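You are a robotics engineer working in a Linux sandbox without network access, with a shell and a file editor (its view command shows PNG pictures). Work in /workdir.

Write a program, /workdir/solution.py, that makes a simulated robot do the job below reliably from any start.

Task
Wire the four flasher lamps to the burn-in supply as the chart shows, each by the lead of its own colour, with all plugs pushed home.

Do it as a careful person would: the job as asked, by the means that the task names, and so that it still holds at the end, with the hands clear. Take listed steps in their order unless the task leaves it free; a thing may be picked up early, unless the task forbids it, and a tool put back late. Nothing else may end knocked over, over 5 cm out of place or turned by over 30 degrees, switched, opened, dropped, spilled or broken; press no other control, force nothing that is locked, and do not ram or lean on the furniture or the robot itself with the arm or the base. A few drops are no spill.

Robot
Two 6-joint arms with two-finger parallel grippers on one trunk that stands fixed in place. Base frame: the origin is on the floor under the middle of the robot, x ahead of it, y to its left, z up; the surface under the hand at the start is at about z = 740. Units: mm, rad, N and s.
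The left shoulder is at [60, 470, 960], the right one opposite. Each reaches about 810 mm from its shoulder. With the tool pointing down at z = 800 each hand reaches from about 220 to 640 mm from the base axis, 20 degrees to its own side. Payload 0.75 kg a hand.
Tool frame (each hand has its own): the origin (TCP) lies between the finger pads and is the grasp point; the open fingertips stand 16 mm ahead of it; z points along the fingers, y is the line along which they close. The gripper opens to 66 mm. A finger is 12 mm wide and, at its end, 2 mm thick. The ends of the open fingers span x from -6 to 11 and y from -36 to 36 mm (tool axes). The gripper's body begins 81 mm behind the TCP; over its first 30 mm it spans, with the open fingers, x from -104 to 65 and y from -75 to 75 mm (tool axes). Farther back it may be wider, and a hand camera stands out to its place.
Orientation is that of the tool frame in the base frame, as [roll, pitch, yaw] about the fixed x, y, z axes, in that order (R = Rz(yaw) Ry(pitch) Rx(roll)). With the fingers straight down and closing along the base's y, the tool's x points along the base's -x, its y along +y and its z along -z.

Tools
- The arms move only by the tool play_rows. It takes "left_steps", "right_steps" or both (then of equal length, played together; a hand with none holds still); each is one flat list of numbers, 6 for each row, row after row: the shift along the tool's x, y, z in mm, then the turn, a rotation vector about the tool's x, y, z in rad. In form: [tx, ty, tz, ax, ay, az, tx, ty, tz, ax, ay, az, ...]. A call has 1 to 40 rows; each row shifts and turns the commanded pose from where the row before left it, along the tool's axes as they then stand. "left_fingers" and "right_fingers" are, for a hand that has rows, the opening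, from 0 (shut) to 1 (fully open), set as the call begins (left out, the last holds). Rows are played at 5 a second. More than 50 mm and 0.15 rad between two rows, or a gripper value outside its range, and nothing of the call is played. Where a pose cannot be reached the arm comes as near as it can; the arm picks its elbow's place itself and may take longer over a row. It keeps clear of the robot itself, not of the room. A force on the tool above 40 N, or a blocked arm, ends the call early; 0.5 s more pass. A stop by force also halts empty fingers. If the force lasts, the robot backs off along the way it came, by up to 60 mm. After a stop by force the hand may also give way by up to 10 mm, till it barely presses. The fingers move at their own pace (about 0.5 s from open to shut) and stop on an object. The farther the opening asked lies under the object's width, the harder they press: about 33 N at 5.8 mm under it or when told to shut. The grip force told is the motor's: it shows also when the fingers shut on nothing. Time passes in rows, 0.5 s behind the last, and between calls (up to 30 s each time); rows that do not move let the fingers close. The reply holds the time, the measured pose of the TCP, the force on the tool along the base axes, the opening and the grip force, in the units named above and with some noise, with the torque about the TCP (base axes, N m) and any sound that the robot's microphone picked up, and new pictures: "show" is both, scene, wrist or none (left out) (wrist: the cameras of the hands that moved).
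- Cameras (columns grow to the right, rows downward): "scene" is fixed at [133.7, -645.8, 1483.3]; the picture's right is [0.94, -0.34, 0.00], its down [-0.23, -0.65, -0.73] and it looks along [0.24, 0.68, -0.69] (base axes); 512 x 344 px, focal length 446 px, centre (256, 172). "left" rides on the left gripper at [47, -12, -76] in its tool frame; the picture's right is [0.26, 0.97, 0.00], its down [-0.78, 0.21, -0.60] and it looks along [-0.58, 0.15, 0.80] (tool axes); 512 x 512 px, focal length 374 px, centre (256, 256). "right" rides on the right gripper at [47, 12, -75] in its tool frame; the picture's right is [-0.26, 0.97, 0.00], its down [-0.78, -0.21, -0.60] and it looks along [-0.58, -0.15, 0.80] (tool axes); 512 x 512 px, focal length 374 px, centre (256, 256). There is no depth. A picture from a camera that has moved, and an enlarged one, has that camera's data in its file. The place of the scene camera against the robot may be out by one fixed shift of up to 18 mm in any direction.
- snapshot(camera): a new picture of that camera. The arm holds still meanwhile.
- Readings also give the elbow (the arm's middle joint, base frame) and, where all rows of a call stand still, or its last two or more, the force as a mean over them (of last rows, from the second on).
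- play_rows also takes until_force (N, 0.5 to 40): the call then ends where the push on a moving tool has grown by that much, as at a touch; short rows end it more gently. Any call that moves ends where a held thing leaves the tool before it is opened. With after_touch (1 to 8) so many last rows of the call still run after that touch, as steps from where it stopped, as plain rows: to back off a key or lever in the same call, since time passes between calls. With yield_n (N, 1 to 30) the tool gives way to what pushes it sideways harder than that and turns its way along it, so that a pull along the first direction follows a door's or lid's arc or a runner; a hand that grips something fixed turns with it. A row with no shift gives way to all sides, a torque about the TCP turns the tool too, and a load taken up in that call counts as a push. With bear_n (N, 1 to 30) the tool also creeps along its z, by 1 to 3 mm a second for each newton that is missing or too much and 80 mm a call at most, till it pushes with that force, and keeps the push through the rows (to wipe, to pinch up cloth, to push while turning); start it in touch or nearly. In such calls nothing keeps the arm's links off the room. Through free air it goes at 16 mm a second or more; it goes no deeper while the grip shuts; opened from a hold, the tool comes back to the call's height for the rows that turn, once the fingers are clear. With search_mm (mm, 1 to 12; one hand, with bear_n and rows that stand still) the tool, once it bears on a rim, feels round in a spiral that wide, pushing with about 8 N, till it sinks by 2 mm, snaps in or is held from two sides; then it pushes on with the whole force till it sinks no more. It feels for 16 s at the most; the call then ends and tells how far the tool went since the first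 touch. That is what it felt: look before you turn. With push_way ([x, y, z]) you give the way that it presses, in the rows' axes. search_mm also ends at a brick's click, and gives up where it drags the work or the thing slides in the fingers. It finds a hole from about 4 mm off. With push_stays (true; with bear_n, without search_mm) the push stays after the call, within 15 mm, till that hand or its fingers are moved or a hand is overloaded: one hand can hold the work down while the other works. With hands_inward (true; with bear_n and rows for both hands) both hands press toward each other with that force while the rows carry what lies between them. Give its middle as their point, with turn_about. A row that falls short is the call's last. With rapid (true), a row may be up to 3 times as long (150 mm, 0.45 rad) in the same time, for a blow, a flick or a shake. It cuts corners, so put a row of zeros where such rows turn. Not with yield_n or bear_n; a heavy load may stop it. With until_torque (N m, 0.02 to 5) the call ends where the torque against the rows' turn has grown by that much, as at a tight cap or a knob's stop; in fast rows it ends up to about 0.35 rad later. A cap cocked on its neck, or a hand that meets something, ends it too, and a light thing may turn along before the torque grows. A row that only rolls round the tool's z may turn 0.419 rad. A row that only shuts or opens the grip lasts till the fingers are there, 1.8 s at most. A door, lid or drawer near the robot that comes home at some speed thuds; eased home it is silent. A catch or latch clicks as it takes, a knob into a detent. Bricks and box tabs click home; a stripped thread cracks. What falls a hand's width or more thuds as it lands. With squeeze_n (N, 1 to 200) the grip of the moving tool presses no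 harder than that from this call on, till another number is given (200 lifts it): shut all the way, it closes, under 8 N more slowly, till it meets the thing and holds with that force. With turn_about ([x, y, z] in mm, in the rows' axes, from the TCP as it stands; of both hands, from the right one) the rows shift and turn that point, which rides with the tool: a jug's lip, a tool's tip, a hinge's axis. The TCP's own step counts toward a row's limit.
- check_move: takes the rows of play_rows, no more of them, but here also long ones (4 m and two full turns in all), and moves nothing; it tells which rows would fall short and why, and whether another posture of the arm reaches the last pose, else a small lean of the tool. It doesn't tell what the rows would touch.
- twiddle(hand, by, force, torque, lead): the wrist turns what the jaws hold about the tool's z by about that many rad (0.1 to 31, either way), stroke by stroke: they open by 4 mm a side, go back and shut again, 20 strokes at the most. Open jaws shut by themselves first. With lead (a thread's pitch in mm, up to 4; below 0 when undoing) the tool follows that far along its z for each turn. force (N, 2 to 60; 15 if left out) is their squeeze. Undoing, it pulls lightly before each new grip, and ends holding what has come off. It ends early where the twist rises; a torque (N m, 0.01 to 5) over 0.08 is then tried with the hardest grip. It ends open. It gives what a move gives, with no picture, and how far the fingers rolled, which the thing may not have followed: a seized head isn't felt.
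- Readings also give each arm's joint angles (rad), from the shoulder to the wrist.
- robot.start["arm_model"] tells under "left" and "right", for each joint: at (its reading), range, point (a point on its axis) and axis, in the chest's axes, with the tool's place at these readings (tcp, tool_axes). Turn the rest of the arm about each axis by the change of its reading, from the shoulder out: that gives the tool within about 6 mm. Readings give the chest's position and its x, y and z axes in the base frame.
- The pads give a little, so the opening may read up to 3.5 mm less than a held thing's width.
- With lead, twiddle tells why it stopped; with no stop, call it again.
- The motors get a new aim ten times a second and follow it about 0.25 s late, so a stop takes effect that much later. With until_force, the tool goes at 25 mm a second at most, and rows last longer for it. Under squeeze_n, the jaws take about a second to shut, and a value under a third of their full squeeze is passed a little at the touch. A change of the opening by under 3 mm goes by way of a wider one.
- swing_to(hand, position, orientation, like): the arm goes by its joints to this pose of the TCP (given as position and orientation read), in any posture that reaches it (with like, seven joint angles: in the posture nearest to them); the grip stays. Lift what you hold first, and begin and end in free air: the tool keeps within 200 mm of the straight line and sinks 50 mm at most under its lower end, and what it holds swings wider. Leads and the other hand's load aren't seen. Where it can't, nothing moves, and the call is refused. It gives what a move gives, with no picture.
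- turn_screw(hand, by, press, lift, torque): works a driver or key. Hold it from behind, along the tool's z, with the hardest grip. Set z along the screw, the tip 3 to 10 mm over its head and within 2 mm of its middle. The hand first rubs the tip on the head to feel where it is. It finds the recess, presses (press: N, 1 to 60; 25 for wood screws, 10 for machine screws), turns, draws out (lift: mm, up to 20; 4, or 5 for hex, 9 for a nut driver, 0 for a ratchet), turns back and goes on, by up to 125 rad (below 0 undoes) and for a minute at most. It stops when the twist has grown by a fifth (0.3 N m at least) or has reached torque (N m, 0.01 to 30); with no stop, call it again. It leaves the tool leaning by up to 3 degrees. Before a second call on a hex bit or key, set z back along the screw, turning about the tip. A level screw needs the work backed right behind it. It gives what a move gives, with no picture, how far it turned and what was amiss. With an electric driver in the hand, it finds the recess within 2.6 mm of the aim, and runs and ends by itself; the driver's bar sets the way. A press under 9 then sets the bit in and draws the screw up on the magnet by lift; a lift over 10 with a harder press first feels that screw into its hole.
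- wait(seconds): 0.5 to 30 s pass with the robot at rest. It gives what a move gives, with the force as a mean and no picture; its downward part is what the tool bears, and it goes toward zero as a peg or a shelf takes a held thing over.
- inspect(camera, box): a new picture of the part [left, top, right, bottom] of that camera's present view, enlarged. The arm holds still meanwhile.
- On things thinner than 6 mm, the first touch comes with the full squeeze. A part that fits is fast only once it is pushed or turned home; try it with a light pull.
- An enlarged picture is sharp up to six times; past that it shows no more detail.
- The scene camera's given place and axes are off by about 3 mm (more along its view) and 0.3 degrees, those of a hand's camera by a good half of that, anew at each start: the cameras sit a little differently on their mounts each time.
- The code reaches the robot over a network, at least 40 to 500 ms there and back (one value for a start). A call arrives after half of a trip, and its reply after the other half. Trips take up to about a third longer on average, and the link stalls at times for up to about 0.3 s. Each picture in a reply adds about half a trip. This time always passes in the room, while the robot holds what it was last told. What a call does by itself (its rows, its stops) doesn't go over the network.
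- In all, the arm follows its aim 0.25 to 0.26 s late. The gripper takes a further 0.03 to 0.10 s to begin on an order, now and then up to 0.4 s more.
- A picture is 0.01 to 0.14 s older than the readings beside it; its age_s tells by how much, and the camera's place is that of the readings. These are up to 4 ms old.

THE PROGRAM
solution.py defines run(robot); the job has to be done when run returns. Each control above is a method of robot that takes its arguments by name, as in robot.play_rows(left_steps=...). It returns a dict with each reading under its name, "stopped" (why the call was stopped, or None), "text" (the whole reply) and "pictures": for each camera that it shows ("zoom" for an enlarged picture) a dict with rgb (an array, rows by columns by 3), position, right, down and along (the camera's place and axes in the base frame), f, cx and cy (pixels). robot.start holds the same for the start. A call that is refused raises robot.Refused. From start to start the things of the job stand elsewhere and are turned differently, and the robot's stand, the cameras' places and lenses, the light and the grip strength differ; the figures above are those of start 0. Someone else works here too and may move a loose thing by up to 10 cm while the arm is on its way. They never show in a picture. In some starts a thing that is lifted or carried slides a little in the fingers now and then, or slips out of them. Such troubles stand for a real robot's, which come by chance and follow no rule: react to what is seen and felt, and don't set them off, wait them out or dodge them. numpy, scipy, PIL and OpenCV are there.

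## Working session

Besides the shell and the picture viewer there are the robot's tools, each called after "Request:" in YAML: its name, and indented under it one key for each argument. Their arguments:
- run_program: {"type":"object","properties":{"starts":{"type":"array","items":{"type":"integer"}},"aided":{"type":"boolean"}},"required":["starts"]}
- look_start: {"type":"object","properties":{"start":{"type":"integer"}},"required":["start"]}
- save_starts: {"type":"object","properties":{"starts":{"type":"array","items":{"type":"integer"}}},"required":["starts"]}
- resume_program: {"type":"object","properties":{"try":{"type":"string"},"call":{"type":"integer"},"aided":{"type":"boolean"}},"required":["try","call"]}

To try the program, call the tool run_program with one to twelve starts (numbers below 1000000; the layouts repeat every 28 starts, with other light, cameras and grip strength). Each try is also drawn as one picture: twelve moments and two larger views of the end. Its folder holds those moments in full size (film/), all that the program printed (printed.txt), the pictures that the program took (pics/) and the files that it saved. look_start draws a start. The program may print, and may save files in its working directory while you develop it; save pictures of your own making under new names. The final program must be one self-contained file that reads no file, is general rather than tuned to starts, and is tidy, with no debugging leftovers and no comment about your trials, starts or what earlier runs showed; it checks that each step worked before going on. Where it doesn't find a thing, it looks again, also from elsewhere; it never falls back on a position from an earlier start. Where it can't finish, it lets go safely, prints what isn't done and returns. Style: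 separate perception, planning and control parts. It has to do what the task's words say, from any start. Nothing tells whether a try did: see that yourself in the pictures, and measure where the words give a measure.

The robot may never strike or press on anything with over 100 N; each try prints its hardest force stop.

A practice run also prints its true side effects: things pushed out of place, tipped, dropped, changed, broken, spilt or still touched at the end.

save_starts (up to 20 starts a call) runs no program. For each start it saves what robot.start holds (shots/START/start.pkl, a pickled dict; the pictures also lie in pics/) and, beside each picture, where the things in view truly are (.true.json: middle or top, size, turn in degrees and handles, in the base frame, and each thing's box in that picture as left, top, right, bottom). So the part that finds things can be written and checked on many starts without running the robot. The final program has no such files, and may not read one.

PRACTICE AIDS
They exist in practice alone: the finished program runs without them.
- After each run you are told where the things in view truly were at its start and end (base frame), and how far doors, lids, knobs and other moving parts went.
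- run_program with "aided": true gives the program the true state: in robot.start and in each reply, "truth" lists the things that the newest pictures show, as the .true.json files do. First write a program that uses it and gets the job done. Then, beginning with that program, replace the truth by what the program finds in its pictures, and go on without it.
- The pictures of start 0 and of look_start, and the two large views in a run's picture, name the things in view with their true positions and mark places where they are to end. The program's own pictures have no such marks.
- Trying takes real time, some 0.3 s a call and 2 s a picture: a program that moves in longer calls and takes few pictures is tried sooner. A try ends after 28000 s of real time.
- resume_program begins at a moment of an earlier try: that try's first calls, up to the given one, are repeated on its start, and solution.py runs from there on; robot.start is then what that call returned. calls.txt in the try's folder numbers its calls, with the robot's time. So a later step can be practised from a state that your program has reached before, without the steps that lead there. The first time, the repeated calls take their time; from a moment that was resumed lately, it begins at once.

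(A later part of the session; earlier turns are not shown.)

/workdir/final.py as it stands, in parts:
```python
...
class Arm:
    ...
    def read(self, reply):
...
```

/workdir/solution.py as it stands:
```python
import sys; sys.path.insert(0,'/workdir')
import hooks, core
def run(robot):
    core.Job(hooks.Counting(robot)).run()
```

```bash
cd /workdir && sed -n 1,700p final.py
```

```text
"""Wire four flasher lamps to the burn-in supply as the chart shows.

Perception  calibrates both arms from their hand cameras, reads the chart, and finds sockets and plugs.
Planning    picks the next plug, the hand and the way to hold it.
Control     moves the soft arms under feedback, grasps, plugs in and checks every step.

Units are mm, rad, N and s. The survey works in the robot's base frame. All later steps work in the bench frame,
which lies on the table under the middle of the supply's front, with x into the supply and z up.
"""
import copy
import itertools
from collections import Counter
from contextlib import suppress
from dataclasses import dataclass

import cv2
import numpy as np
from scipy import ndimage, sparse
from scipy.spatial.transform import Rotation

SIDES = ("left", "right")
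COLOURS = ("red", "yellow", "green", "blue")
UP = np.array([0.0, 0.0, 1.0])
TABLE_GUESS = 740.0    # the table's height in the base frame as the task gives it; the survey measures it


# ======================================================================================
# Geometry and kinematics
# ======================================================================================

def unit(v):
    v = np.asarray(v, float)
    return v / np.linalg.norm(v, axis=-1, keepdims=True)


def wrap(angle):
    return (angle + np.pi) % (2 * np.pi) - np.pi


def rot_x(a):
    c, s = np.cos(a), np.sin(a)
    return np.array([[1, 0, 0], [0, c, -s], [0, s, c]])


def rot_y(a):
    c, s = np.cos(a), np.sin(a)
    return np.array([[c, 0, s], [0, 1, 0], [-s, 0, c]])


def rot_z(a):
    c, s = np.cos(a), np.sin(a)
    return np.array([[c, -s, 0], [s, c, 0], [0, 0, 1]])


def exp_rot(v):
    return Rotation.from_rotvec(v).as_matrix()


def log_rot(m):
    return Rotation.from_matrix(m).as_rotvec()


def heading(yaw):
    return np.array([np.cos(yaw), np.sin(yaw), 0.0])


class Pose:
    """A rigid frame: origin p and axes (the columns of R)."""

    def __init__(self, p=(0, 0, 0), R=None):
        self.p = np.array(p, float)
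        self.R = np.eye(3) if R is None else np.array(R, float)

    def __mul__(self, other):
        return Pose(self.p + self.R @ other.p, self.R @ other.R)

    def inv(self):
        return Pose(-self.R.T @ self.p, self.R.T)

    def to_world(self, points):
        return np.asarray(points, float) @ self.R.T + self.p

    def to_local(self, points):
        return (np.asarray(points, float) - self.p) @ self.R

    def shifted(self, by):
        return Pose(self.p + by, self.R)

    def nudged(self, twist):
        """This frame shifted along and turned about its own axes."""
        return self * Pose(twist[:3], exp_rot(twist[3:6]))

    @property
    def yaw(self):
        return float(np.arctan2(self.R[1, 0], self.R[0, 0]))


def tool_axes(yaw, tilt, roll=0.0):
    """Fingers down and tilted forward toward the heading yaw, then rolled about that heading."""
    return rot_z(yaw) @ rot_x(roll) @ rot_y(-tilt) @ np.diag([-1.0, 1.0, -1.0])


class Kinematics:
    """One arm: base turn, shoulder, elbow and a spherical wrist, sized from the robot's own arm model."""

    JOINTS = [0, 1, 3, 4, 5, 6]
    FRAME_EDGE = (171.0, 819.0)    # the robot's frame fills the room behind this x and under this z

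    def __init__(self, model, chest):
        points, axes = np.array(model["point"])[self.JOINTS], np.array(model["axis"])[self.JOINTS]
        self.limits = np.array(model["range"])[self.JOINTS]
        self.sense = np.sign(axes[0, 2])
        self.shoulder = points[1] + np.round(chest)
        forearm = points[4] - points[2]
        self.upper = np.linalg.norm(points[2] - points[1])
        self.fore = np.linalg.norm(forearm)
        self.hand = np.linalg.norm(np.array(model["tcp"]) - points[4])
        self.crank = model["at"][3] - np.arccos(unit(points[2] - points[1]) @ unit(forearm))

    def chain(self, q):
        """The tool pose, with a point on each joint's axis and that axis."""
        s = self.sense
        turn = rot_z(s * q[0])
        fore = turn @ rot_y(q[1] + q[2])
        bend = fore @ rot_z(s * q[3]) @ rot_y(q[4])
        elbow = self.shoulder + self.upper * (turn @ rot_y(q[1] + self.crank))[:, 2]
        wrist = elbow + self.fore * fore[:, 2]
        points = np.array([self.shoulder, self.shoulder, elbow, wrist, wrist, wrist])
        axes = np.array([s * UP, turn[:, 1], turn[:, 1], s * fore[:, 2], bend[:, 1], s * bend[:, 2]])
        return Pose(wrist + self.hand * bend[:, 2], bend @ rot_z(s * q[5])), points, axes

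    def forward(self, q):
        return self.chain(q)[0]

    def jacobian(self, q, point=None):
        tool, points, axes = self.chain(q)
        return np.vstack([np.cross(axes, (tool.p if point is None else point) - points).T, axes.T])

    def inverse(self, pose):
        """Joint angles with the elbow up and the wrist bent forward; None if the pose is too far."""
        w = pose.p - self.hand * pose.R[:, 2] - self.shoulder
        cosine = (w @ w - self.upper ** 2 - self.fore ** 2) / (2 * self.upper * self.fore)
        if abs(cosine) >= 1:
            return None
        bend, azimuth = np.arccos(cosine), np.arctan2(w[1], w[0])
        lean = np.arctan2(np.hypot(w[0], w[1]), w[2]) - np.arctan2(
            self.fore * np.sin(bend), self.upper + self.fore * cosine)
        m = (rot_z(azimuth) @ rot_y(lean + bend)).T @ pose.R
        s = self.sense
        return np.array([s * azimuth, lean - self.crank, bend + self.crank, s * np.arctan2(m[1, 2], m[0, 2]),
                         np.arccos(np.clip(m[2, 2], -1, 1)), s * np.arctan2(m[2, 1], -m[2, 0])])

    def margin(self, q):
        """How far a posture stays from joint ends, a stretched elbow and a straight wrist; below 0 is unfit."""
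        if q is None:
            return -1.0
        low = np.maximum(self.limits[:, 0] + 0.08, [-np.inf, -0.9, self.crank + 0.4, -1.5, 0.3, -np.inf])
        high = np.minimum(self.limits[:, 1] - 0.08, [np.inf, np.inf, 2.65, 1.5, 2.0, np.inf])
        return float(min((q - low).min(), (high - q).min()))

    def frame_gap(self, q):
        """How far the hand stays from the robot's own frame."""
        beyond = self.forward(q).to_world(OPEN_HAND)[:, ::2] - self.FRAME_EDGE
        return float(np.linalg.norm(np.maximum(beyond, 0), axis=1).min())


def box_points(xs, ys, zs, pitch=14.0):
    """A lattice that fills a box, given by the ends of its sides."""
    lines = [np.linspace(low, high, int((high - low) / pitch) + 2) for low, high in (xs, ys, zs)]
    return np.array(list(itertools.product(*lines)))


FINGER_OUTLINE = np.array([    # z in the tool frame; the finger's back and front there; its inner and outer side
    [16, 9, -6, 0, 2], [8, 10, -9, 0, 6], [0, 11, -12, 0, 9], [-12, 13, -17, 1, 15], [-25, 16, -22, 2, 22],
    [-38, 21, -27, 3, 26], [-50, 24, -31, 3, 28], [-72, 16, -26, 4, 28]])
PALM_POINTS = np.vstack([box_points((-28, 16), (-75, 75), (-98, -74)), box_points((-108, -30), (-28, 28), (-135, -97)),
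                         box_points((30, 64), (-24, 24), (-92, -70))])


def finger_points(opening, sign):
    """Points along the edges of one finger, in the tool frame."""
    return np.array([(x, sign * (opening / 2 + y), z) for z, back, front, inner, outer in FINGER_OUTLINE
                     for x in (back, (back + front) / 2, front) for y in (inner, outer)])


def hand_points(opening):
    return np.vstack([finger_points(opening, 1), finger_points(opening, -1), PALM_POINTS])


OPEN_HAND = hand_points(66)


# ======================================================================================
# Perception: pictures and calibration
# ======================================================================================

def sample(image, pixels):
    return ndimage.map_coordinates(image, [pixels[..., 1], pixels[..., 0]], order=1, mode="nearest")


def pose_of(picture):
    axes = np.array([picture["right"], picture["down"], picture["along"]]).T
    return Pose(picture["position"], Rotation.from_matrix(axes).as_matrix())


class View:
    """A picture of a hand camera, with the joint readings it was taken at and that camera's white balance."""

    def __init__(self, picture, side, q, gains):
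        self.rgb, self.side, self.q, self.gains = picture["rgb"], side, q, gains
        self.f = float(picture["f"])
        self.centre = np.array([picture["cx"], picture["cy"]], float) - 0.5
        self.pose = pose_of(picture)
        self.layers = {}
        self.clear = np.ones(self.rgb.shape[:2], np.uint8)

    @property
    def grey(self):
        return self.rgb.mean(2, dtype=np.float32) / 255

    @property
    def hsv(self):
        balanced = (self.rgb * (self.gains / 255)).astype(np.float32)
        return cv2.cvtColor(cv2.GaussianBlur(balanced, (0, 0), 0.6), cv2.COLOR_RGB2HSV)

    def colour(self, name):
        if not self.layers:
            self.layers.update(zip(COLOURS, colour_shares(self.hsv)))
        return self.layers[name]

    def drape(self, points, *images):
        """Where a grid of points shows clear of the fingers, and what these images hold there."""
        u, v = np.moveaxis(self.project(points).astype(np.float32), -1, 0)
        shown = (cv2.remap(self.clear, u, v, cv2.INTER_NEAREST) > 0) & (self.depth(points) > 20)
        return shown, *(cv2.remap(image, u, v, cv2.INTER_LINEAR, borderMode=cv2.BORDER_REPLICATE) for image in images)

    def sharpness(self, points, normal):
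        """Pixels per square mm on a surface through these points."""
        offset = self.pose.p - points
        return self.f ** 2 * np.maximum(offset @ normal, 0) / np.maximum(self.depth(points), 20) ** 3

    def project(self, points):
        local = self.pose.to_local(points)
        return self.centre + self.f * local[..., :2] / np.maximum(local[..., 2:], 1e-3)

    def depth(self, points):
        return self.pose.to_local(points)[..., 2]

    def frames(self, points):
        pixels = self.project(points)
        return (self.depth(points) > 20) & np.all((pixels >= 2) & (pixels <= len(self.rgb) - 3), axis=-1)

    def sees(self, points):
        return self.frames(points) & (sample(self.clear, self.project(points)) > 0)

    def hide(self, points):
        """Marks the outline of these points as not showing what lies behind them."""
        self.clear &= 1 - silhouette(self, points)

    def rays(self, pixels):
        flat = (np.asarray(pixels, float) - self.centre) / self.f
        return unit(np.concatenate([flat, np.ones_like(flat[..., :1])], -1) @ self.pose.R.T)


def silhouette(view, points):
    """A mask of the pixels inside the outline of these points."""
    mask, points = np.zeros_like(view.clear), points[view.depth(points) > 8]
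    if len(points):
        cv2.fillConvexPoly(mask, cv2.convexHull(np.int32(np.clip(view.project(points), -3e4, 3e4))), 1)
    return mask


def intersect_rays(origins, rays):
    """The point nearest to all rays, and how well their spread fixes it."""
    across = np.eye(3) - rays[:, :, None] * rays[:, None, :]
    normal = across.sum(0)
    point = np.linalg.solve(normal + 1e-9 * np.eye(3), np.einsum("nij,nj->i", across, origins))
    return point, np.linalg.eigvalsh(normal)[0] / len(rays)


class ArmModel:
    """Maps motor readings to true poses: an offset for each joint and a small error of the camera's mount.

    The poses are in the frame in which the robot's base has the pose self.base.
    """

    def __init__(self, kinematics, mount):
        self.kin, self.mount = kinematics, mount
        self.errors = np.zeros(12)
        self.base = Pose()

    def tool(self, q):
        return self.base * self.kin.forward(q + self.errors[:6])

    def camera(self, q):
        return (self.tool(q) * self.mount).nudged(self.errors[6:])

    def joints_for(self, tool):
        """The readings at which the tool truly has this pose; None if it is out of reach."""
        q = self.kin.inverse(self.base.inv() * tool)
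        return None if q is None else q - self.errors[:6]

    def margin(self, tool):
        """The posture's margin for this pose, with each 60 mm that the hand has to spare at the frame as a rad."""
        q = self.joints_for(tool)
        margin = self.kin.margin(q)
        near_frame = margin > 0 and self.base.to_local(tool.p)[0] < self.kin.FRAME_EDGE[0] + 150
        return min(margin, (self.kin.frame_gap(q) - 10) / 60) if near_frame else margin

    def torques(self, q, point, force):
        """The joint torques, in N m, with which a point of the hand pushes with this force."""
        return self.kin.jacobian(q + self.errors[:6], self.base.to_local(point))[:3].T @ (force @ self.base.R) / 1000


def feature_tracks(views):
    """Points of the room seen in three or more views, each as {view index: pixel}."""
    sift = cv2.SIFT_create(900, contrastThreshold=0.02)
    features = []
    for view in views:
        grey = cv2.normalize(cv2.cvtColor(view.rgb, cv2.COLOR_RGB2GRAY), None, 0, 255, cv2.NORM_MINMAX)
        keys, words = sift.detectAndCompute(grey, view.clear)
        words = np.zeros((0, 128), np.float32) if words is None else words
        features.append((np.array([k.pt for k in keys]).reshape(-1, 2) - 0.25,
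                         np.sqrt(words / (words.sum(1, keepdims=True) + 1e-6))))
    links = []
    for i, j in itertools.combinations(range(len(views)), 2):
        (pixels_i, words_i), (pixels_j, words_j) = features[i], features[j]
        if min(len(words_i), len(words_j)) < 20:
            continue
        distance = np.sqrt(np.maximum(2 - 2 * words_i @ words_j.T, 0))
        best, two = distance.argmin(1), np.partition(distance, 1, axis=1)
        a = np.flatnonzero((two[:, 0] < 0.75 * two[:, 1]) & (distance.argmin(0)[best] == np.arange(len(best))))
        b = best[a]
        if len(a) < 18:
            continue
        _, fits = cv2.findEssentialMat((pixels_i[a] - views[i].centre) / views[i].f,
                                       (pixels_j[b] - views[j].centre) / views[j].f,
                                       np.eye(3), cv2.USAC_MAGSAC, 0.999, 0.8 / views[i].f)
        if fits is not None and fits.sum() >= 14:
            links += [(distance[m, n], (i, m), (j, n)) for m, n in zip(a[fits.ravel() > 0], b[fits.ravel() > 0])]
    track_of = {}
    for _, a, b in sorted(links):
        first, second = track_of.setdefault(a, dict([a])), track_of.setdefault(b, dict([b]))
        if first is not second and not first.keys() & second.keys():
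            first.update(second)
            track_of.update((member, first) for member in second.items())
    tracks = {id(track): track for track in track_of.values() if len(track) >= 3}
    return [{i: features[i][0][m] for i, m in track.items()} for track in tracks.values()]


def calibrate(models, views, tracks):
    """Bundle adjustment of both arm models.

    Sets each model's errors and each view's pose. Returns the points of the room,
    and for each view the number of points that fit it.
    """
    points, rows = [], []
    for track in tracks:
        origins = np.array([views[i].pose.p for i in track])
< truncated lines 360-402 >
...@ jac).tocsr(), -jac.T @ (error * weight[:, None]).ravel()
        own = (normal[size:, size:] + 1e-4 * sparse.eye(points.size)).tobsr((3, 3))
        own_inverse = sparse.bsr_matrix((np.linalg.inv(own.data), own.indices, own.indptr), own.shape).tocsr()
        coupling = normal[:size, size:]
        reduced = (normal[:size, :size] - coupling @ own_inverse @ coupling.T).toarray() + np.diag(prior ** -2)
        change = np.linalg.solve(reduced, slope[:size] - x / prior ** 2 - coupling @ (own_inverse @ slope[size:]))
        points += (own_inverse @ (slope[size:] - coupling.T @ change)).reshape(-1, 3)
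        x += change
    fits = miss < 1.0
    return points[np.bincount(pt, fits) >= 3], np.bincount(cam, fits, len(views))


HUES = {"red": (0, 20), "yellow": (48, 20), "green": (135, 38), "blue": (222, 22)}    # middle and half-width, degrees


def white_gains(pictures):
    """Channel gains that make the brightest unclipped surface, the chart's paper, white."""
    pixels = np.concatenate([rgb[::4, ::4].reshape(-1, 3) for rgb in pictures]).astype(float)
    pixels = pixels[pixels.max(1) < 250]
    paper = np.median(pixels[pixels.min(1) >= np.percentile(pixels.min(1), 94)], 0)
    return (paper.mean() / paper).astype(np.float32)


def colour_shares(hsv):
    """For each lead's colour, from 0 to 1, how surely each pixel shows it."""
    strength = np.clip((hsv[..., 1] * hsv[..., 2] / (hsv[..., 2] + 0.05) - 0.22) / 0.36, 0, 1)
    for middle, half in map(HUES.get, COLOURS):
        off = np.abs((hsv[..., 0] - middle + 180) % 360 - 180)
        yield np.clip((half + 6 - off) / 12, 0, 1) * strength


# ======================================================================================
# Perception: plugs
# ======================================================================================
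# A plug's frame lies in the middle of the body's front face, with x along the pin and z through a flat side.

PLUG_HALF, PLUG_BODY, PLUG_TAPER, PLUG_BOOT, PIN = 6.0, 21.6, 25.8, 37.0, 9.4
PIN_TIP = np.array([PIN, 0.0, 0.0])
CABLE_RADIUS = 2.2
FRINGE = 0.3    # about how far a coloured area's edge shows inside or outside the true outline
GRIP_BACK = 16.0    # how far behind its front face the body is gripped


def section(x, half, radius):
    """Points round a square with rounded corners, across the plug's axis at x."""
    return [(x, a * (half - radius + radius * np.cos(t)), b * (half - radius + radius * np.sin(t)))
            for a in (-1, 1) for b in (-1, 1) for t in np.linspace(0, np.pi / 2, 5)]


BODY_POINTS = np.array(section(0, 5.4, 2.45) + section(-0.8, PLUG_HALF, 2.65) + section(-PLUG_BODY, PLUG_HALF, 2.65)
                       + section(-PLUG_TAPER, 4.8, 3.1))
BOOT_POINTS = np.array(section(-PLUG_TAPER, 3.75, 3.75) + section(-PLUG_BOOT, 2.5, 2.5))
PIN_POINTS = np.array(section(0, 2.75, 2.75) + section(PIN - 2.4, 2.75, 2.75) + section(PIN, 1.6, 1.6))


def hull_of(view, pose, points):
    """The corners of a convex part's outline: their indices and pixels."""
    pixels = view.project(pose.to_world(points))
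    order = cv2.convexHull(pixels.astype(np.float32), returnPoints=False).ravel()
    return order, pixels[order]


def outline_of(view, pose, points, spacing=0.7):
    """Samples along a convex part's outline: where they are on the part, and the outward normals in the picture."""
    order, corners = hull_of(view, pose, points)
    edges = np.roll(corners, -1, 0) - corners
    lengths = np.linalg.norm(edges, axis=1) + 1e-9
    ends = np.cumsum(lengths)
    places = np.arange(0, ends[-1], spacing * view.f / max(view.depth(pose.p), 20))
    edge = np.searchsorted(ends, places)
    share = (1 - (ends[edge] - places) / lengths[edge])[:, None]
    samples = points[order[edge]] * (1 - share) + points[np.roll(order, -1)[edge]] * share
    normals = edges[edge, ::-1] * [1, -1] / lengths[edge, None]
    inward = np.sum(normals * (corners[edge] - corners.mean(0)), 1) < 0
    return samples, np.where(inward[:, None], -normals, normals)


def plug_outline(view, pose):
    """Outline samples of the coloured body and boot, without those that lie on another part."""
    parts = (BODY_POINTS, BOOT_POINTS, PIN_POINTS)
    hulls = [hull_of(view, pose, part)[1].astype(np.float32) for part in parts]
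    per_mm = view.f / max(view.depth(pose.p), 20)
    from_front = pose.to_local(view.pose.p)[0] > 0
    found = []
    for k, covers in ((0, (1, 2) if from_front else (1,)), (1, (0,))):
        samples, normals = outline_of(view, pose, parts[k])
        pixels = view.project(pose.to_world(samples))
        keep = [all(cv2.pointPolygonTest(hulls[c], tuple(pixel), True) < -0.4 * per_mm for c in covers)
                for pixel in pixels.tolist()]
        keep = np.array(keep) & (samples[:, 0] > 1.5 - PLUG_BOOT) & view.frames(pose.to_world(samples))
        found.append(np.hstack([samples, normals])[keep])
    found = np.vstack(found)
    return found[:, :3], found[:, 3:]


def find_edges(image, pixels, normals, reach, width):
    """Along each normal, the offset and the height of the best step from high inside to low outside."""
    pitch = width / 3
    count = int(np.ceil(reach / pitch))
    offsets = np.arange(-count - 4, count + 5) * pitch
    profiles = sample(image, pixels[:, None] + normals[:, None] * offsets[:, None])
    steps = ndimage.correlate1d(profiles, np.array([1, 1, 1, 0, -1, -1, -1]) / 3, axis=1)[:, 3:-3]
    offsets = offsets[3:-3]
    best = np.argmax((steps * (1 - 0.4 * (offsets / offsets[-1]) ** 2))[:, 1:-1], 1) + 1
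    a, b, c = (steps[np.arange(len(best)), best + k] for k in (-1, 0, 1))
    shift = np.clip(0.5 * (c - a) / np.maximum(2 * b - a - c, 1e-6), -1, 1)
    return offsets[best] + shift * pitch, b


def fit_plug(views, colour, guess, spread, shown=None):
    """Fits a plug's outline in some pictures.

    It may lie about spread (mm and rad, along and about its own axes) from the guess. shown picks the outline's
    samples that count; without it, all do that are clear of the fingers.
    Returns the pose and the share of the outline that meets an edge.
    """
    x, spread, share = np.zeros(7), np.array([*spread, FRINGE]), 0.0
    for reach in (6, 4, 3, 2, 1.5, 1, 0.7):
        pose, edges = guess.nudged(x), []
        for view in views:
            if view.depth(pose.p) < 50:
                continue
            samples, normals = plug_outline(view, pose)
            keep = shown(samples) if shown else view.sees(pose.to_world(samples))
            samples, normals = samples[keep], normals[keep]
            if len(samples) < 30:
                continue
            per_mm = view.f / view.depth(pose.p)
            pixels = view.project(pose.to_world(samples))
            offset, height = find_edges(view.colour(colour), pixels, normals, reach * per_mm + 1,
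                                        max(1.5, 0.3 * reach * per_mm))
            edges.append((view, samples, normals, pixels + offset[:, None] * normals,
                          np.clip(height / 0.4 - 0.3, 0, 1), per_mm))
        if not edges:
            return guess, 0.0

        def misses(values):
            at = guess.nudged(values)
            return np.concatenate([np.sum((view.project(at.to_world(samples)) - targets) * normals, 1) / per_mm
                                   for view, samples, normals, targets, _, per_mm in edges]) + values[6]

        trust = np.concatenate([edge[4] for edge in edges])
        grain = np.concatenate([np.full(len(edge[4]), 0.1 + 0.35 / edge[5]) for edge in edges])
        for _ in range(3):
            miss = misses(x)
            jac = np.array([(misses(x + d) - miss) for d in np.diag(spread) * 0.01]).T / 0.01
            weight = trust / (grain ** 2 + (0.15 * reach) ** 2 + miss ** 2) / 8
            x += spread * np.linalg.solve(jac.T @ (jac * weight[:, None]) + np.eye(7),
                                          -jac.T @ (weight * miss) - x / spread)
        share = float(np.mean(trust * (np.abs(misses(x)) < 0.25 + 2 * grain)))
    return guess.nudged(x), share


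def fit_lying_plug(views, colour, guess):
    return fit_plug(views, colour, guess, (5, 5, 1.5, 0.25, 0.08, 0.2))


def fit_loose_plug(views, colour, guess):
    """A plug that lies flat or, if that fits clearly better, one that a cable holds up."""
    flat = fit_lying_plug(views, colour, guess) if guess.p[2] < 2 * PLUG_HALF else (guess, 0.0)
    if flat[1] > 0.8:
        return flat
    pose, share = fit_plug(views, colour, guess.shifted(4 * UP), (5, 5, 5, 0.25, 0.35, 0.25))
    return (pose, share - 0.1) if share > max(flat[1] + 0.1, 0.65) and pose.p[2] > 2 else flat


def fit_held_plug(view, colour, guess, askew):
    """The plug between the fingers, which may have slid or tipped, or be askew: held by two of its edges.

    The finger near the camera hides one side. The pose leaves out the turn about the pin.
    """
    far_side = 1 if view.side == "left" else -1
    best = (guess, 0.0)
    for slid, sunk, tipped in itertools.product((0, -7, 7), (0, -5, 5), (0, -0.3, 0.3)):
        for twist in (-0.6, 0.6) if askew else (0,):
            start = guess * Pose([slid - GRIP_BACK, 0, sunk], rot_y(tipped) @ rot_x(twist)) * Pose([GRIP_BACK, 0, 0])
            pose, share = fit_plug([view], colour, start, (4, 2, 4, 0.15 if askew else 0.02, 0.12, 0.025),
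                                   lambda spots: (far_side * (spots @ rot_x(twist)[1]) > -3) | (spots[:, 0] < -23))
            if share > best[1]:
                best = (Pose(pose.p, aligned(guess.R, pose.R[:, 0])), share)
        if best[1] > 0.65:
            break
    return best


def aligned(axes, along):
    """These axes after the least turn that lays their x along a direction."""
    across = unit(np.cross(axes[:, 2], along))
    return np.array([along, across, np.cross(along, across)]).T


# ======================================================================================
# Perception: supply, lamps and chart
# ======================================================================================

SOCKET_HEIGHT, SOCKET_PITCH, SOCKET_RADIUS = 36.0, 44.0, 3.5
STRIPE_SIZE, STRIPE_DROP = (11, 54), 26.5    # a lamp's coloured stripe, and how far it lies under the socket


@dataclass(eq=False)
class Socket:
    kind: str
    colour: str
    point: np.ndarray
    filled: bool = False
    roll: float = 0.0
    refusals: int = 0    # how often a plug was brought to it and would not go in

    def __str__(self):
        return f"the {self.colour} lead's socket on the {self.kind}"


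def upright_grid(frame, ys, zs):
    """Points of a frame's yz plane, with z down the rows and y along them."""
    y, z = np.meshgrid(ys, zs)
    return frame.to_world(np.stack([np.zeros_like(y), y, z], -1))


def mosaic(views, grid, normal):
    """Blends the grey and the colour shares of all views on a flat grid, the sharpest views counting most."""
    sums, total = 0.0, 1e-12
    for view in views:
        shown, *images = view.drape(grid, view.grey, *colour_shares(view.hsv))
        weight = shown * view.sharpness(grid, normal) ** 2
        sums, total = sums + np.array(images) * weight, total + weight
    return np.float32(sums / total)


def front_planes(points):
    """Upright planes that face the robot and hold many points of the room, the fullest first."""
    height = points[:, 2] - TABLE_GUESS
    flat = points[(height > 5) & (height < 90) & (np.abs(points[:, 0] - 500) < 160), :2]
    while len(flat) >= 8:
        best = np.zeros(len(flat), bool)
        for slope in np.arange(-0.3, 0.301, 0.004):
            x = flat[:, 0] - slope * flat[:, 1]
            near = np.abs(x[:, None] - x) < 1.5
            best = max(best, near[near.sum(1).argmax()], key=np.sum)
        if best.sum() < 8:
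            return
        for reach in (1.5, 1.0, 0.7):
            line = np.polyfit(flat[best, 1], flat[best, 0], 1)
            miss = np.abs(np.polyval(line, flat[:, 1]) - flat[:, 0])
            best = miss <= max(reach, np.sort(miss)[7])
        yield Pose([line[1], 0, 0], rot_z(-np.arctan(line[0])))
        flat = flat[miss > 3]


def socket_likeness(grey, kind, pitch):
    """How much each pixel looks like the middle of a dark hole of the supply, or of a lamp's light ring."""
    half = int(5.4 / pitch)
    beyond = np.hypot(*np.mgrid[-half:half + 1, -half:half + 1]) * pitch - SOCKET_RADIUS
    pattern = np.tanh(beyond / 0.5) if kind == "supply" else np.exp(-(beyond / 0.6) ** 2)
    grain = np.random.default_rng(0).normal(0, 0.003, grey.shape)
    padded = np.pad(np.float32(grey + grain), half, "edge")
    if kind == "lamp":
        padded -= cv2.GaussianBlur(padded, (0, 0), 1.5 / pitch)
        pattern -= cv2.GaussianBlur(pattern, (0, 0), 1.5 / pitch)
    return cv2.matchTemplate(padded, np.float32(pattern), cv2.TM_CCOEFF_NORMED)


def peak(image, grid, allowed=True):
    """The grid point of the highest allowed pixel, and its value."""
    at = np.unravel_index(np.argmax(np.where(allowed, image, -np.inf)), image.shape)
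    return grid[at], float(image[at])


def triangulate_socket(views, kind, near):
    """A socket's middle, where the rays of the single views meet. near is a frame close by, with x into the front."""
    pitch, origins, rays = 0.4, np.zeros((0, 3)), np.zeros((0, 3))
    steps = np.arange(16, -16, -pitch)
    grid = upright_grid(near, steps, steps)
    for view in views:
        shown, grey = view.drape(grid, view.grey)
        point, score = peak(socket_likeness(grey, kind, pitch), grid, ndimage.minimum_filter(shown, 25))
        if score > {"supply": 0.85, "lamp": 0.55}[kind] and view.sharpness(point, -near.R[:, 0]) > 0.3:
            origins = np.vstack([origins, near.to_local(view.pose.p)])
            rays = np.vstack([rays, unit(near.to_local(point) - origins[-1])])
    across, weights = np.eye(3) - rays[:, :, None] * rays[:, None, :], np.ones(len(rays))
    for _ in range(6):
        point = np.linalg.solve(np.einsum("n,nij->ij", weights, across) + np.diag([0.15, 1e-4, 1e-4]),
                                np.einsum("n,nij,nj->i", weights, across, origins))
        weights = 1 / (1 + np.sum(np.cross(point - origins, rays) ** 2, 1))
    return near.to_world(point)


def find_front(views, points):
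    """The supply's sockets from left to right and each lamp's socket by colour, as far as they are seen."""
    pitch = 0.5
    for plane in front_planes(points):
        grid = upright_grid(plane, np.arange(520, -520, -pitch), TABLE_GUESS + np.arange(62, -12, -pitch))
        grey, *colours = mosaic(views, grid, -plane.R[:, 0])
        holes = socket_likeness(grey, "supply", pitch)
        places = (1.5 - np.arange(4)) * SOCKET_PITCH
        near = ndimage.maximum_filter(holes, 9)
        middle, score = peak(np.min([np.roll(near, int(y / pitch), 1) for y in places], 0), grid)
        if score < 0.7:
            continue
        supply = [peak(holes, grid, np.linalg.norm(grid - middle - y * plane.R[:, 1], axis=-1) < 6)[0] for y in places]
```

```bash
cd /workdir && cp final.py solution.py && cp final.py tmp/final_v2.py && python -c "import ast;ast.parse(open('solution.py').read());print('ok')" && grep -nE "^import|^from|open\(" solution.py
```

```text
ok
10:import copy
11:import itertools
12:from collections import Counter
13:from contextlib import suppress
14:from dataclasses import dataclass
16:import cv2
17:import numpy as np
18:from scipy import ndimage, sparse
19:from scipy.spatial.transform import Rotation
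```

Request:
run_program:
  starts: [200,201,202,203,204,205,206,207,208,209]

```text
start 200: the program ran to its end; ended at 1680 s after 673 calls; force stops 0; side effects: none; picture: runs/033_start200/film.png
truly, at the start (base frame, mm): blue lead middle [345.0, 207.0, 742.0]; blue plug middle [321.0, 86.0, 746.0], turned 96.0 degrees; blue plug middle [365.0, 86.0, 746.0], turned 95.0 degrees; yellow lead middle [475.0, 162.0, 742.0]; yellow plug middle [416.0, 57.0, 746.0], turned 69.0 degrees; yellow plug middle [455.0, 38.0, 746.0], turned 63.0 degrees; green lead middle [372.0, -332.0, 743.0]; green plug middle [381.0, -216.0, 746.0], turned -85.0 degrees; green plug middle [425.0, -217.0, 746.0], turned 81.0 degrees; red lead middle [438.0, -170.0, 742.0]; red plug middle [414.0, -62.0, 746.0], turned -56.0 degrees; red plug middle [455.0, -44.0, 746.0], turned -104.0 degrees
truly, at the end (base frame, mm): blue lead middle [415.0, -180.0, 767.0]; blue plug middle [510.0, -67.0, 778.0], turned -91.0 degrees; blue plug middle [510.0, -300.0, 778.0], turned 95.0 degrees; yellow lead middle [438.0, -46.0, 760.0]; yellow plug middle [509.0, -204.0, 778.0], turned -172.0 degrees; yellow plug middle [510.0, 21.0, 778.0], turned -89.0 degrees; green lead middle [432.0, 19.0, 760.0]; green plug middle [509.0, 114.0, 778.0], turned 91.0 degrees; green plug middle [510.0, -111.0, 778.0], turned 120.0 degrees; red lead middle [440.0, 68.0, 758.0]; red plug middle [510.0, 210.0, 778.0], turned 92.0 degrees; red plug middle [510.0, -23.0, 778.0], turned -92.0 degrees; scrap tray middle [433.0, -500.0, 755.0], turned -90.0 degrees; thumb nut middle [448.0, -632.0, 831.0], turned -90.0 degrees
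Trying again, as another lead lies on the yellow one.
Trying again, as another lead lies on the yellow one.
Trying again, as the yellow lead is not where it was seen.
Pushing the plug in the green lead's socket on the supply home once more.
Trying again, as another lead lies on the yellow one.
The plug has come out of the blue lead's socket on the supply.
Pushing the plug in the red lead's socket on the lamp home once more.
All four lamps are wired, and all eight plugs are home.

start 201: the program ran to its end; ended at 941 s after 462 calls; force stops 0; side effects: none; picture: runs/033_start201/film.png
truly, at the start (base frame, mm): blue lead middle [246.0, 287.0, 742.0]; blue plug middle [232.0, 165.0, 746.0], turned 100.0 degrees; blue plug middle [276.0, 168.0, 746.0], turned 100.0 degrees; yellow lead middle [447.0, 332.0, 742.0]; yellow plug middle [387.0, 229.0, 746.0], turned 65.0 degrees; yellow plug middle [425.0, 208.0, 746.0], turned 61.0 degrees; green lead middle [340.0, -21.0, 742.0]; green plug middle [376.0, 97.0, 746.0], turned -114.0 degrees; green plug middle [415.0, 77.0, 746.0], turned -123.0 degrees; red lead middle [412.0, -201.0, 742.0]; red plug middle [376.0, -83.0, 746.0], turned -77.0 degrees; red plug middle [420.0, -78.0, 746.0], turned -88.0 degrees; yellow fuse middle [389.0, 485.0, 760.0], turned 0.0 degrees; scrap tray middle [383.0, -400.0, 755.0], turned -90.0 degrees; orange terminal plug middle [433.0, 485.0, 760.0], turned 90.0 degrees; timer card middle [475.0, 485.0, 769.0], turned -90.0 degrees
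truly, at the end (base frame, mm): blue lead middle [355.0, -83.0, 757.0]; blue plug middle [459.0, -200.0, 777.0], turned -178.0 degrees; blue plug middle [460.0, 33.0, 778.0], turned 170.0 degrees; yellow lead middle [375.0, 10.0, 759.0]; yellow plug middle [460.0, 121.0, 778.0], turned -137.0 degrees; yellow plug middle [460.0, -105.0, 778.0], turned 92.0 degrees; green lead middle [356.0, 104.0, 754.0]; green plug middle [460.0, 215.0, 778.0], turned -104.0 degrees; green plug middle [460.0, -11.0, 777.0], turned -176.0 degrees; red lead middle [373.0, 193.0, 760.0]; red plug middle [460.0, 77.0, 778.0], turned -92.0 degrees; red plug middle [459.0, 310.0, 777.0], turned -108.0 degrees; thumb nut middle [398.0, -532.0, 831.0], turned -90.0 degrees; scrap tray middle [383.0, -400.0, 755.0], turned -90.0 degrees; filter guard middle [398.0, -605.0, 830.0], turned -90.0 degrees; clogged filter middle [398.0, -605.0, 804.0], turned -90.0 degrees
Trying again, as something is in the way of the left hand.
All four lamps are wired, and all eight plugs are home.

start 202: the program ran to its end; ended at 941 s after 457 calls; force stops 0; side effects: none; picture: runs/033_start202/film.png
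truly, at the start (base frame, mm): blue lead middle [283.0, 346.0, 742.0]; blue plug middle [304.0, 224.0, 746.0], turned 119.0 degrees; blue plug middle [346.0, 240.0, 746.0], turned 119.0 degrees; yellow lead middle [440.0, 211.0, 742.0]; yellow plug middle [429.0, 88.0, 746.0], turned 105.0 degrees; yellow plug middle [473.0, 92.0, 746.0], turned 97.0 degrees; green lead middle [302.0, -87.0, 742.0]; green plug middle [300.0, 36.0, 746.0], turned -96.0 degrees; green plug middle [343.0, 29.0, 746.0], turned -105.0 degrees; red lead middle [399.0, -127.0, 742.0]; red plug middle [376.0, -6.0, 746.0], turned -84.0 degrees; red plug middle [420.0, -6.0, 746.0], turned -95.0 degrees; yellow fuse middle [439.0, 485.0, 760.0], turned 0.0 degrees; orange terminal plug middle [483.0, 485.0, 760.0], turned 90.0 degrees; black knob middle [353.0, 515.0, 749.0], turned -90.0 degrees; scrap tray middle [433.0, -400.0, 755.0], turned -90.0 degrees
truly, at the end (base frame, mm): blue lead middle [407.0, -71.0, 756.0]; blue plug middle [510.0, -200.0, 778.0], turned 176.0 degrees; blue plug middle [510.0, 33.0, 777.0], turned 110.0 degrees; yellow lead middle [413.0, -9.0, 758.0]; yellow plug middle [510.0, -105.0, 778.0], turned 137.0 degrees; yellow plug middle [509.0, 121.0, 777.0], turned 160.0 degrees; green lead middle [407.0, 86.0, 759.0]; green plug middle [510.0, 215.0, 778.0], turned -100.0 degrees; green plug middle [510.0, -11.0, 778.0], turned 91.0 degrees; red lead middle [433.0, 151.0, 764.0]; red plug middle [510.0, 310.0, 778.0], turned -91.0 degrees; red plug middle [509.0, 76.0, 778.0], turned -88.0 degrees; scrap tray middle [433.0, -400.0, 755.0], turned -90.0 degrees; parts holder middle [483.0, 508.0, 748.0], turned -90.0 degrees
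Pushing the plug in the yellow lead's socket on the lamp home once more.
All four lamps are wired, and all eight plugs are home.

start 203: the program ran to its end; ended at 1328 s after 568 calls; force stops 0; side effects: none; picture: runs/033_start203/film.png
truly, at the start (base frame, mm): blue lead middle [297.0, 122.0, 742.0]; blue plug middle [297.0, -2.0, 746.0], turned 107.0 degrees; blue plug middle [340.0, 6.0, 746.0], turned 107.0 degrees; yellow lead middle [401.0, 80.0, 742.0]; yellow plug middle [404.0, -43.0, 746.0], turned 111.0 degrees; yellow plug middle [447.0, -34.0, 746.0], turned 103.0 degrees; green lead middle [361.0, -272.0, 742.0]; green plug middle [320.0, -156.0, 746.0], turned -77.0 degrees; green plug middle [363.0, -149.0, 746.0], turned -87.0 degrees; red lead middle [444.0, -297.0, 742.0]; red plug middle [430.0, -174.0, 746.0], turned -88.0 degrees; red plug middle [474.0, -177.0, 746.0], turned -99.0 degrees; scrap tray middle [433.0, -500.0, 755.0], turned -90.0 degrees; yellow fuse middle [439.0, 385.0, 760.0], turned 0.0 degrees; orange terminal plug middle [483.0, 385.0, 760.0], turned 90.0 degrees; black knob middle [353.0, 415.0, 749.0], turned -90.0 degrees
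truly, at the end (base frame, mm): blue lead middle [434.0, -142.0, 778.0]; blue plug middle [509.0, -67.0, 777.0], turned 94.0 degrees; blue plug middle [510.0, -300.0, 778.0], turned -91.0 degrees; yellow lead middle [406.0, -100.0, 762.0]; yellow plug middle [510.0, -205.0, 778.0], turned 160.0 degrees; yellow plug middle [510.0, 21.0, 778.0], turned 102.0 degrees; green lead middle [411.0, -3.0, 775.0]; green plug middle [510.0, 115.0, 778.0], turned -85.0 degrees; green plug middle [509.0, -110.0, 778.0], turned 178.0 degrees; red lead middle [430.0, 73.0, 771.0]; red plug middle [509.0, 209.0, 778.0], turned 85.0 degrees; red plug middle [510.0, -23.0, 778.0], turned 88.0 degrees; buzzer middle [439.0, 431.0, 761.0], turned -90.0 degrees; relay middle [483.0, 431.0, 764.0], turned 90.0 degrees; timer card middle [525.0, 385.0, 769.0], turned -90.0 degrees; parts holder middle [483.0, 408.0, 748.0], turned -90.0 degrees
Trying again, as another lead lies on the red one.
All four lamps are wired, and all eight plugs are home.

start 204: the program ran to its end; ended at 864 s after 404 calls; force stops 0; side effects: none; picture: runs/033_start204/film.png
truly, at the start (base frame, mm): blue lead middle [338.0, 316.0, 742.0]; blue plug middle [294.0, 201.0, 746.0], turned 86.0 degrees; blue plug middle [337.0, 193.0, 746.0], turned 86.0 degrees; yellow lead middle [440.0, 299.0, 742.0]; yellow plug middle [424.0, 176.0, 746.0], turned 103.0 degrees; yellow plug middle [468.0, 179.0, 746.0], turned 94.0 degrees; green lead middle [312.0, -256.0, 742.0]; green plug middle [318.0, -133.0, 746.0], turned -100.0 degrees; green plug middle [361.0, -143.0, 746.0], turned -117.0 degrees; red lead middle [382.0, -88.0, 742.0]; red plug middle [354.0, 36.0, 746.0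], turned -90.0 degrees; red plug middle [397.0, 26.0, 746.0], turned -107.0 degrees; scrap tray middle [433.0, -400.0, 755.0], turned -90.0 degrees; yellow fuse middle [439.0, 485.0, 760.0], turned 0.0 degrees; orange terminal plug middle [483.0, 485.0, 760.0], turned 90.0 degrees; timer card middle [525.0, 485.0, 769.0], turned -90.0 degrees
truly, at the end (base frame, mm): blue lead middle [408.0, -68.0, 759.0]; blue plug middle [510.0, -200.0, 778.0], turned 174.0 degrees; blue plug middle [510.0, 33.0, 778.0], turned 97.0 degrees; yellow lead middle [415.0, 2.0, 757.0]; yellow plug middle [510.0, -105.0, 778.0], turned 101.0 degrees; yellow plug middle [510.0, 121.0, 778.0], turned 98.0 degrees; green lead middle [404.0, 103.0, 759.0]; green plug middle [510.0, 215.0, 778.0], turned -179.0 degrees; green plug middle [510.0, -11.0, 778.0], turned -91.0 degrees; red lead middle [433.0, 151.0, 769.0]; red plug middle [510.0, 310.0, 778.0], turned -90.0 degrees; red plug middle [510.0, 77.0, 778.0], turned -92.0 degrees; scrap tray middle [433.0, -400.0, 755.0], turned -90.0 degrees; thumb nut middle [448.0, -532.0, 831.0], turned -90.0 degrees; orange terminal plug middle [483.0, 485.0, 760.0], turned 90.0 degrees; buzzer middle [439.0, 531.0, 761.0], turned -90.0 degrees
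All four lamps are wired, and all eight plugs are home.

start 205: the program ran to its end; ended at 884 s after 408 calls; force stops 0; side effects: none; picture: runs/033_start205/film.png
truly, at the start (base frame, mm): blue lead middle [308.0, 99.0, 742.0]; blue plug middle [298.0, -24.0, 746.0], turned 102.0 degrees; blue plug middle [341.0, -20.0, 746.0], turned 102.0 degrees; yellow lead middle [446.0, 211.0, 742.0]; yellow plug middle [403.0, 95.0, 746.0], turned 89.0 degrees; yellow plug middle [446.0, 87.0, 746.0], turned 81.0 degrees; green lead middle [310.0, -277.0, 742.0]; green plug middle [318.0, -154.0, 746.0], turned -101.0 degrees; green plug middle [361.0, -165.0, 746.0], turned -110.0 degrees; red lead middle [395.0, -169.0, 742.0]; red plug middle [396.0, -43.0, 746.0], turned -100.0 degrees; red plug middle [438.0, -57.0, 746.0], turned -108.0 degrees; yellow fuse middle [439.0, 385.0, 760.0], turned 0.0 degrees; orange terminal plug middle [483.0, 385.0, 760.0], turned 90.0 degrees; black knob middle [353.0, 415.0, 749.0], turned -90.0 degrees; timer card middle [525.0, 385.0, 769.0], turned -90.0 degrees
truly, at the end (base frame, mm): blue lead middle [405.0, -178.0, 758.0]; blue plug middle [510.0, -300.0, 778.0], turned 99.0 degrees; blue plug middle [509.0, -67.0, 777.0], turned -180.0 degrees; yellow lead middle [404.0, -95.0, 756.0]; yellow plug middle [510.0, -205.0, 778.0], turned 133.0 degrees; yellow plug middle [510.0, 21.0, 777.0], turned 98.0 degrees; green lead middle [404.0, -3.0, 766.0]; green plug middle [510.0, 115.0, 778.0], turned 90.0 degrees; green plug middle [510.0, -111.0, 778.0], turned 80.0 degrees; red lead middle [405.0, 85.0, 757.0]; red plug middle [509.0, 210.0, 777.0], turned -178.0 degrees; red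 plug middle [510.0, -23.0, 778.0], turned -95.0 degrees; yellow fuse middle [439.0, 385.0, 760.0], turned 0.0 degrees; black knob middle [353.0, 415.0, 749.0], turned -90.0 degrees; buzzer middle [439.0, 431.0, 761.0], turned -90.0 degrees; orange terminal plug middle [483.0, 385.0, 760.0], turned 90.0 degrees
All four lamps are wired, and all eight plugs are home.

start 206: the program ran to its end; ended at 889 s after 399 calls; force stops 0; side effects: none; picture: runs/033_start206/film.png
truly, at the start (base frame, mm): blue lead middle [326.0, 328.0, 742.0]; blue plug middle [293.0, 209.0, 746.0], turned 88.0 degrees; blue plug middle [337.0, 205.0, 746.0], turned 116.0 degrees; yellow lead middle [393.0, 289.0, 742.0]; yellow plug middle [401.0, 165.0, 746.0], turned 109.0 degrees; yellow plug middle [443.0, 177.0, 746.0], turned 117.0 degrees; green lead middle [363.0, -200.0, 742.0]; green plug middle [298.0, -96.0, 746.0], turned -65.0 degrees; green plug middle [338.0, -79.0, 746.0], turned -74.0 degrees; red lead middle [409.0, -90.0, 742.0]; red plug middle [427.0, 35.0, 746.0], turned -113.0 degrees; red plug middle [462.0, 9.0, 746.0], turned -137.0 degrees; orange terminal plug middle [483.0, 485.0, 760.0], turned 90.0 degrees; black knob middle [353.0, 515.0, 749.0], turned -90.0 degrees; scrap tray middle [433.0, -400.0, 755.0], turned -90.0 degrees; timer card middle [525.0, 485.0, 769.0], turned -90.0 degrees
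truly, at the end (base frame, mm): blue lead middle [407.0, -74.0, 761.0]; blue plug middle [510.0, -200.0, 778.0], turned 175.0 degrees; blue plug middle [510.0, 33.0, 777.0], turned 100.0 degrees; yellow lead middle [417.0, 0.0, 758.0]; yellow plug middle [510.0, -105.0, 778.0], turned 100.0 degrees; yellow plug middle [510.0, 121.0, 777.0], turned -176.0 degrees; green lead middle [435.0, 73.0, 766.0]; green plug middle [510.0, 214.0, 778.0], turned -149.0 degrees; green plug middle [510.0, -11.0, 778.0], turned -94.0 degrees; red lead middle [444.0, 145.0, 779.0]; red plug middle [509.0, 309.0, 778.0], turned -87.0 degrees; red plug middle [510.0, 77.0, 778.0], turned -91.0 degrees; scrap tray middle [433.0, -400.0, 755.0], turned -90.0 degrees; thumb nut middle [448.0, -532.0, 831.0], turned -90.0 degrees; orange terminal plug middle [483.0, 485.0, 760.0], turned 90.0 degrees; timer card middle [525.0, 485.0, 769.0], turned -90.0 degrees
Trying again, as another lead lies on the blue one.
All four lamps are wired, and all eight plugs are home.

start 207: the program ran to its end; ended at 1106 s after 466 calls; force stops 0; side effects: none; picture: runs/033_start207/film.png
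truly, at the start (base frame, mm): blue lead middle [402.0, 92.0, 742.0]; blue plug middle [317.0, 4.0, 746.0], turned 62.0 degrees; blue plug middle [353.0, -21.0, 746.0], turned 63.0 degrees; yellow lead middle [479.0, 211.0, 743.0]; yellow plug middle [417.0, 112.0, 746.0], turned 60.0 degrees; yellow plug middle [454.0, 88.0, 746.0], turned 58.0 degrees; green lead middle [291.0, -233.0, 742.0]; green plug middle [296.0, -110.0, 746.0], turned -99.0 degrees; green plug middle [339.0, -120.0, 746.0], turned -109.0 degrees; red lead middle [452.0, -248.0, 742.0]; red plug middle [402.0, -135.0, 746.0], turned -70.0 degrees; red plug middle [444.0, -125.0, 746.0], turned -81.0 degrees; scrap tray middle [433.0, -500.0, 755.0], turned -90.0 degrees; thumb nut middle [448.0, -632.0, 831.0], turned -90.0 degrees
truly, at the end (base frame, mm): blue lead middle [422.0, -150.0, 760.0]; blue plug middle [510.0, -300.0, 778.0], turned 99.0 degrees; blue plug middle [510.0, -67.0, 778.0], turned 88.0 degrees; yellow lead middle [406.0, -88.0, 755.0]; yellow plug middle [510.0, -205.0, 778.0], turned -90.0 degrees; yellow plug middle [510.0, 21.0, 778.0], turned 96.0 degrees; green lead middle [404.0, 3.0, 756.0]; green plug middle [510.0, 115.0, 778.0], turned -180.0 degrees; green plug middle [510.0, -111.0, 778.0], turned 135.0 degrees; red lead middle [412.0, 73.0, 759.0]; red plug middle [510.0, 210.0, 778.0], turned 136.0 degrees; red plug middle [510.0, -23.0, 778.0], turned -94.0 degrees; orange terminal plug middle [483.0, 385.0, 760.0], turned 90.0 degrees; relay middle [483.0, 431.0, 764.0], turned 90.0 degrees; timer card middle [525.0, 385.0, 769.0], turned -90.0 degrees; parts holder middle [483.0, 408.0, 748.0], turned -90.0 degrees
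Trying again, as the lead slipped in the right hand.
All four lamps are wired, and all eight plugs are home.

start 208: the program ran to its end; ended at 1064 s after 496 calls; force stops 0; side effects: none; picture: runs/033_start208/film.png
truly, at the start (base frame, mm): blue lead middle [326.0, 240.0, 742.0]; blue plug middle [339.0, 118.0, 746.0], turned 113.0 degrees; blue plug middle [381.0, 130.0, 746.0], turned 116.0 degrees; yellow lead middle [416.0, 139.0, 742.0]; yellow plug middle [364.0, 26.0, 746.0], turned 80.0 degrees; yellow plug middle [407.0, 17.0, 746.0], turned 74.0 degrees; green lead middle [287.0, -184.0, 742.0]; green plug middle [279.0, -61.0, 746.0], turned -93.0 degrees; green plug middle [323.0, -65.0, 746.0], turned -103.0 degrees; red lead middle [416.0, -212.0, 742.0]; red plug middle [455.0, -95.0, 746.0], turned -113.0 degrees; red plug middle [494.0, -116.0, 746.0], turned -124.0 degrees; timer card middle [525.0, 435.0, 769.0], turned -90.0 degrees; parts holder middle [483.0, 458.0, 748.0], turned -90.0 degrees; scrap tray middle [433.0, -450.0, 755.0], turned -90.0 degrees
truly, at the end (base frame, mm): blue lead middle [406.0, -132.0, 756.0]; blue plug middle [510.0, -250.0, 778.0], turned 98.0 degrees; blue plug middle [510.0, -17.0, 778.0], turned -93.0 degrees; yellow lead middle [406.0, -36.0, 755.0]; yellow plug middle [510.0, -155.0, 777.0], turned 169.0 degrees; yellow plug middle [510.0, 71.0, 778.0], turned -79.0 degrees; green lead middle [404.0, 51.0, 758.0]; green plug middle [510.0, 165.0, 778.0], turned -85.0 degrees; green plug middle [510.0, -61.0, 778.0], turned -158.0 degrees; red lead middle [405.0, 140.0, 757.0]; red plug middle [510.0, 260.0, 778.0], turned -95.0 degrees; red plug middle [510.0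, 27.0, 778.0], turned 96.0 degrees; scrap tray middle [433.0, -450.0, 755.0], turned -90.0 degrees
All four lamps are wired, and all eight plugs are home.

start 209: the program ran to its end; ended at 1059 s after 516 calls; force stops 0; side effects: none; picture: runs/033_start209/film.png
truly, at the start (base frame, mm): blue lead middle [399.0, 259.0, 742.0]; blue plug middle [332.0, 156.0, 746.0], turned 71.0 degrees; blue plug middle [373.0, 139.0, 746.0], turned 74.0 degrees; yellow lead middle [393.0, 128.0, 743.0]; yellow plug middle [395.0, 7.0, 746.0], turned 100.0 degrees; yellow plug middle [438.0, 14.0, 746.0], turned 103.0 degrees; green lead middle [351.0, -97.0, 742.0]; green plug middle [304.0, 4.0, 746.0], turned -44.0 degrees; green plug middle [340.0, 29.0, 746.0], turned -66.0 degrees; red lead middle [394.0, -202.0, 742.0]; red plug middle [414.0, -80.0, 746.0], turned -105.0 degrees; red plug middle [456.0, -95.0, 746.0], turned -114.0 degrees; yellow fuse middle [439.0, 435.0, 760.0], turned 0.0 degrees; orange terminal plug middle [483.0, 435.0, 760.0], turned 90.0 degrees; timer card middle [525.0, 435.0, 769.0], turned -90.0 degrees; black knob middle [353.0, 465.0, 749.0], turned -90.0 degrees
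truly, at the end (base frame, mm): blue lead middle [407.0, -124.0, 759.0]; blue plug middle [509.0, -250.0, 777.0], turned 108.0 degrees; blue plug middle [510.0, -17.0, 778.0], turned 94.0 degrees; yellow lead middle [421.0, -51.0, 765.0]; yellow plug middle [510.0, -155.0, 778.0], turned -152.0 degrees; yellow plug middle [510.0, 71.0, 778.0], turned -110.0 degrees; green lead middle [453.0, 17.0, 769.0]; green plug middle [509.0, 164.0, 778.0], turned 93.0 degrees; green plug middle [510.0, -61.0, 778.0], turned 179.0 degrees; red lead middle [444.0, 95.0, 770.0]; red plug middle [509.0, 259.0, 778.0], turned -88.0 degrees; red plug middle [510.0, 27.0, 778.0], turned -91.0 degrees; scrap tray middle [433.0, -450.0, 755.0], turned -90.0 degrees; orange terminal plug middle [483.0, 435.0, 760.0], turned 90.0 degrees; buzzer middle [439.0, 481.0, 761.0], turned -90.0 degrees; timer card middle [525.0, 435.0, 769.0], turned -90.0 degrees
Pushing the plug in the yellow lead's socket on the supply home once more.
Pushing the plug in the yellow lead's socket on the lamp home once more.
All four lamps are wired, and all eight plugs are home.
```

```bash
cd /workdir && cmp final.py solution.py && echo same && ls runs/033_start200 runs/033_start200/film && for k in 200 201 202 203 204 205 206 207 208 209; do cmp solution.py runs/033_start$k/solution.py && tail -1 runs/033_start$k/printed.txt; done
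```

```text
same
runs/033_start200:
calls.txt
film
film.png
pics
printed.txt
solution.py

runs/033_start200/film:
00_0s.png
01_45s.png
02_110s.png
03_166s.png
04_233s.png
05_378s.png
06_540s.png
07_853s.png
08_999s.png
09_1169s.png
10_1445s.png
11_1680s.png
All four lamps are wired, and all eight plugs are home.
All four lamps are wired, and all eight plugs are home.
All four lamps are wired, and all eight plugs are home.
All four lamps are wired, and all eight plugs are home.
All four lamps are wired, and all eight plugs are home.
All four lamps are wired, and all eight plugs are home.
All four lamps are wired, and all eight plugs are home.
All four lamps are wired, and all eight plugs are home.
All four lamps are wired, and all eight plugs are home.
All four lamps are wired, and all eight plugs are home.
```

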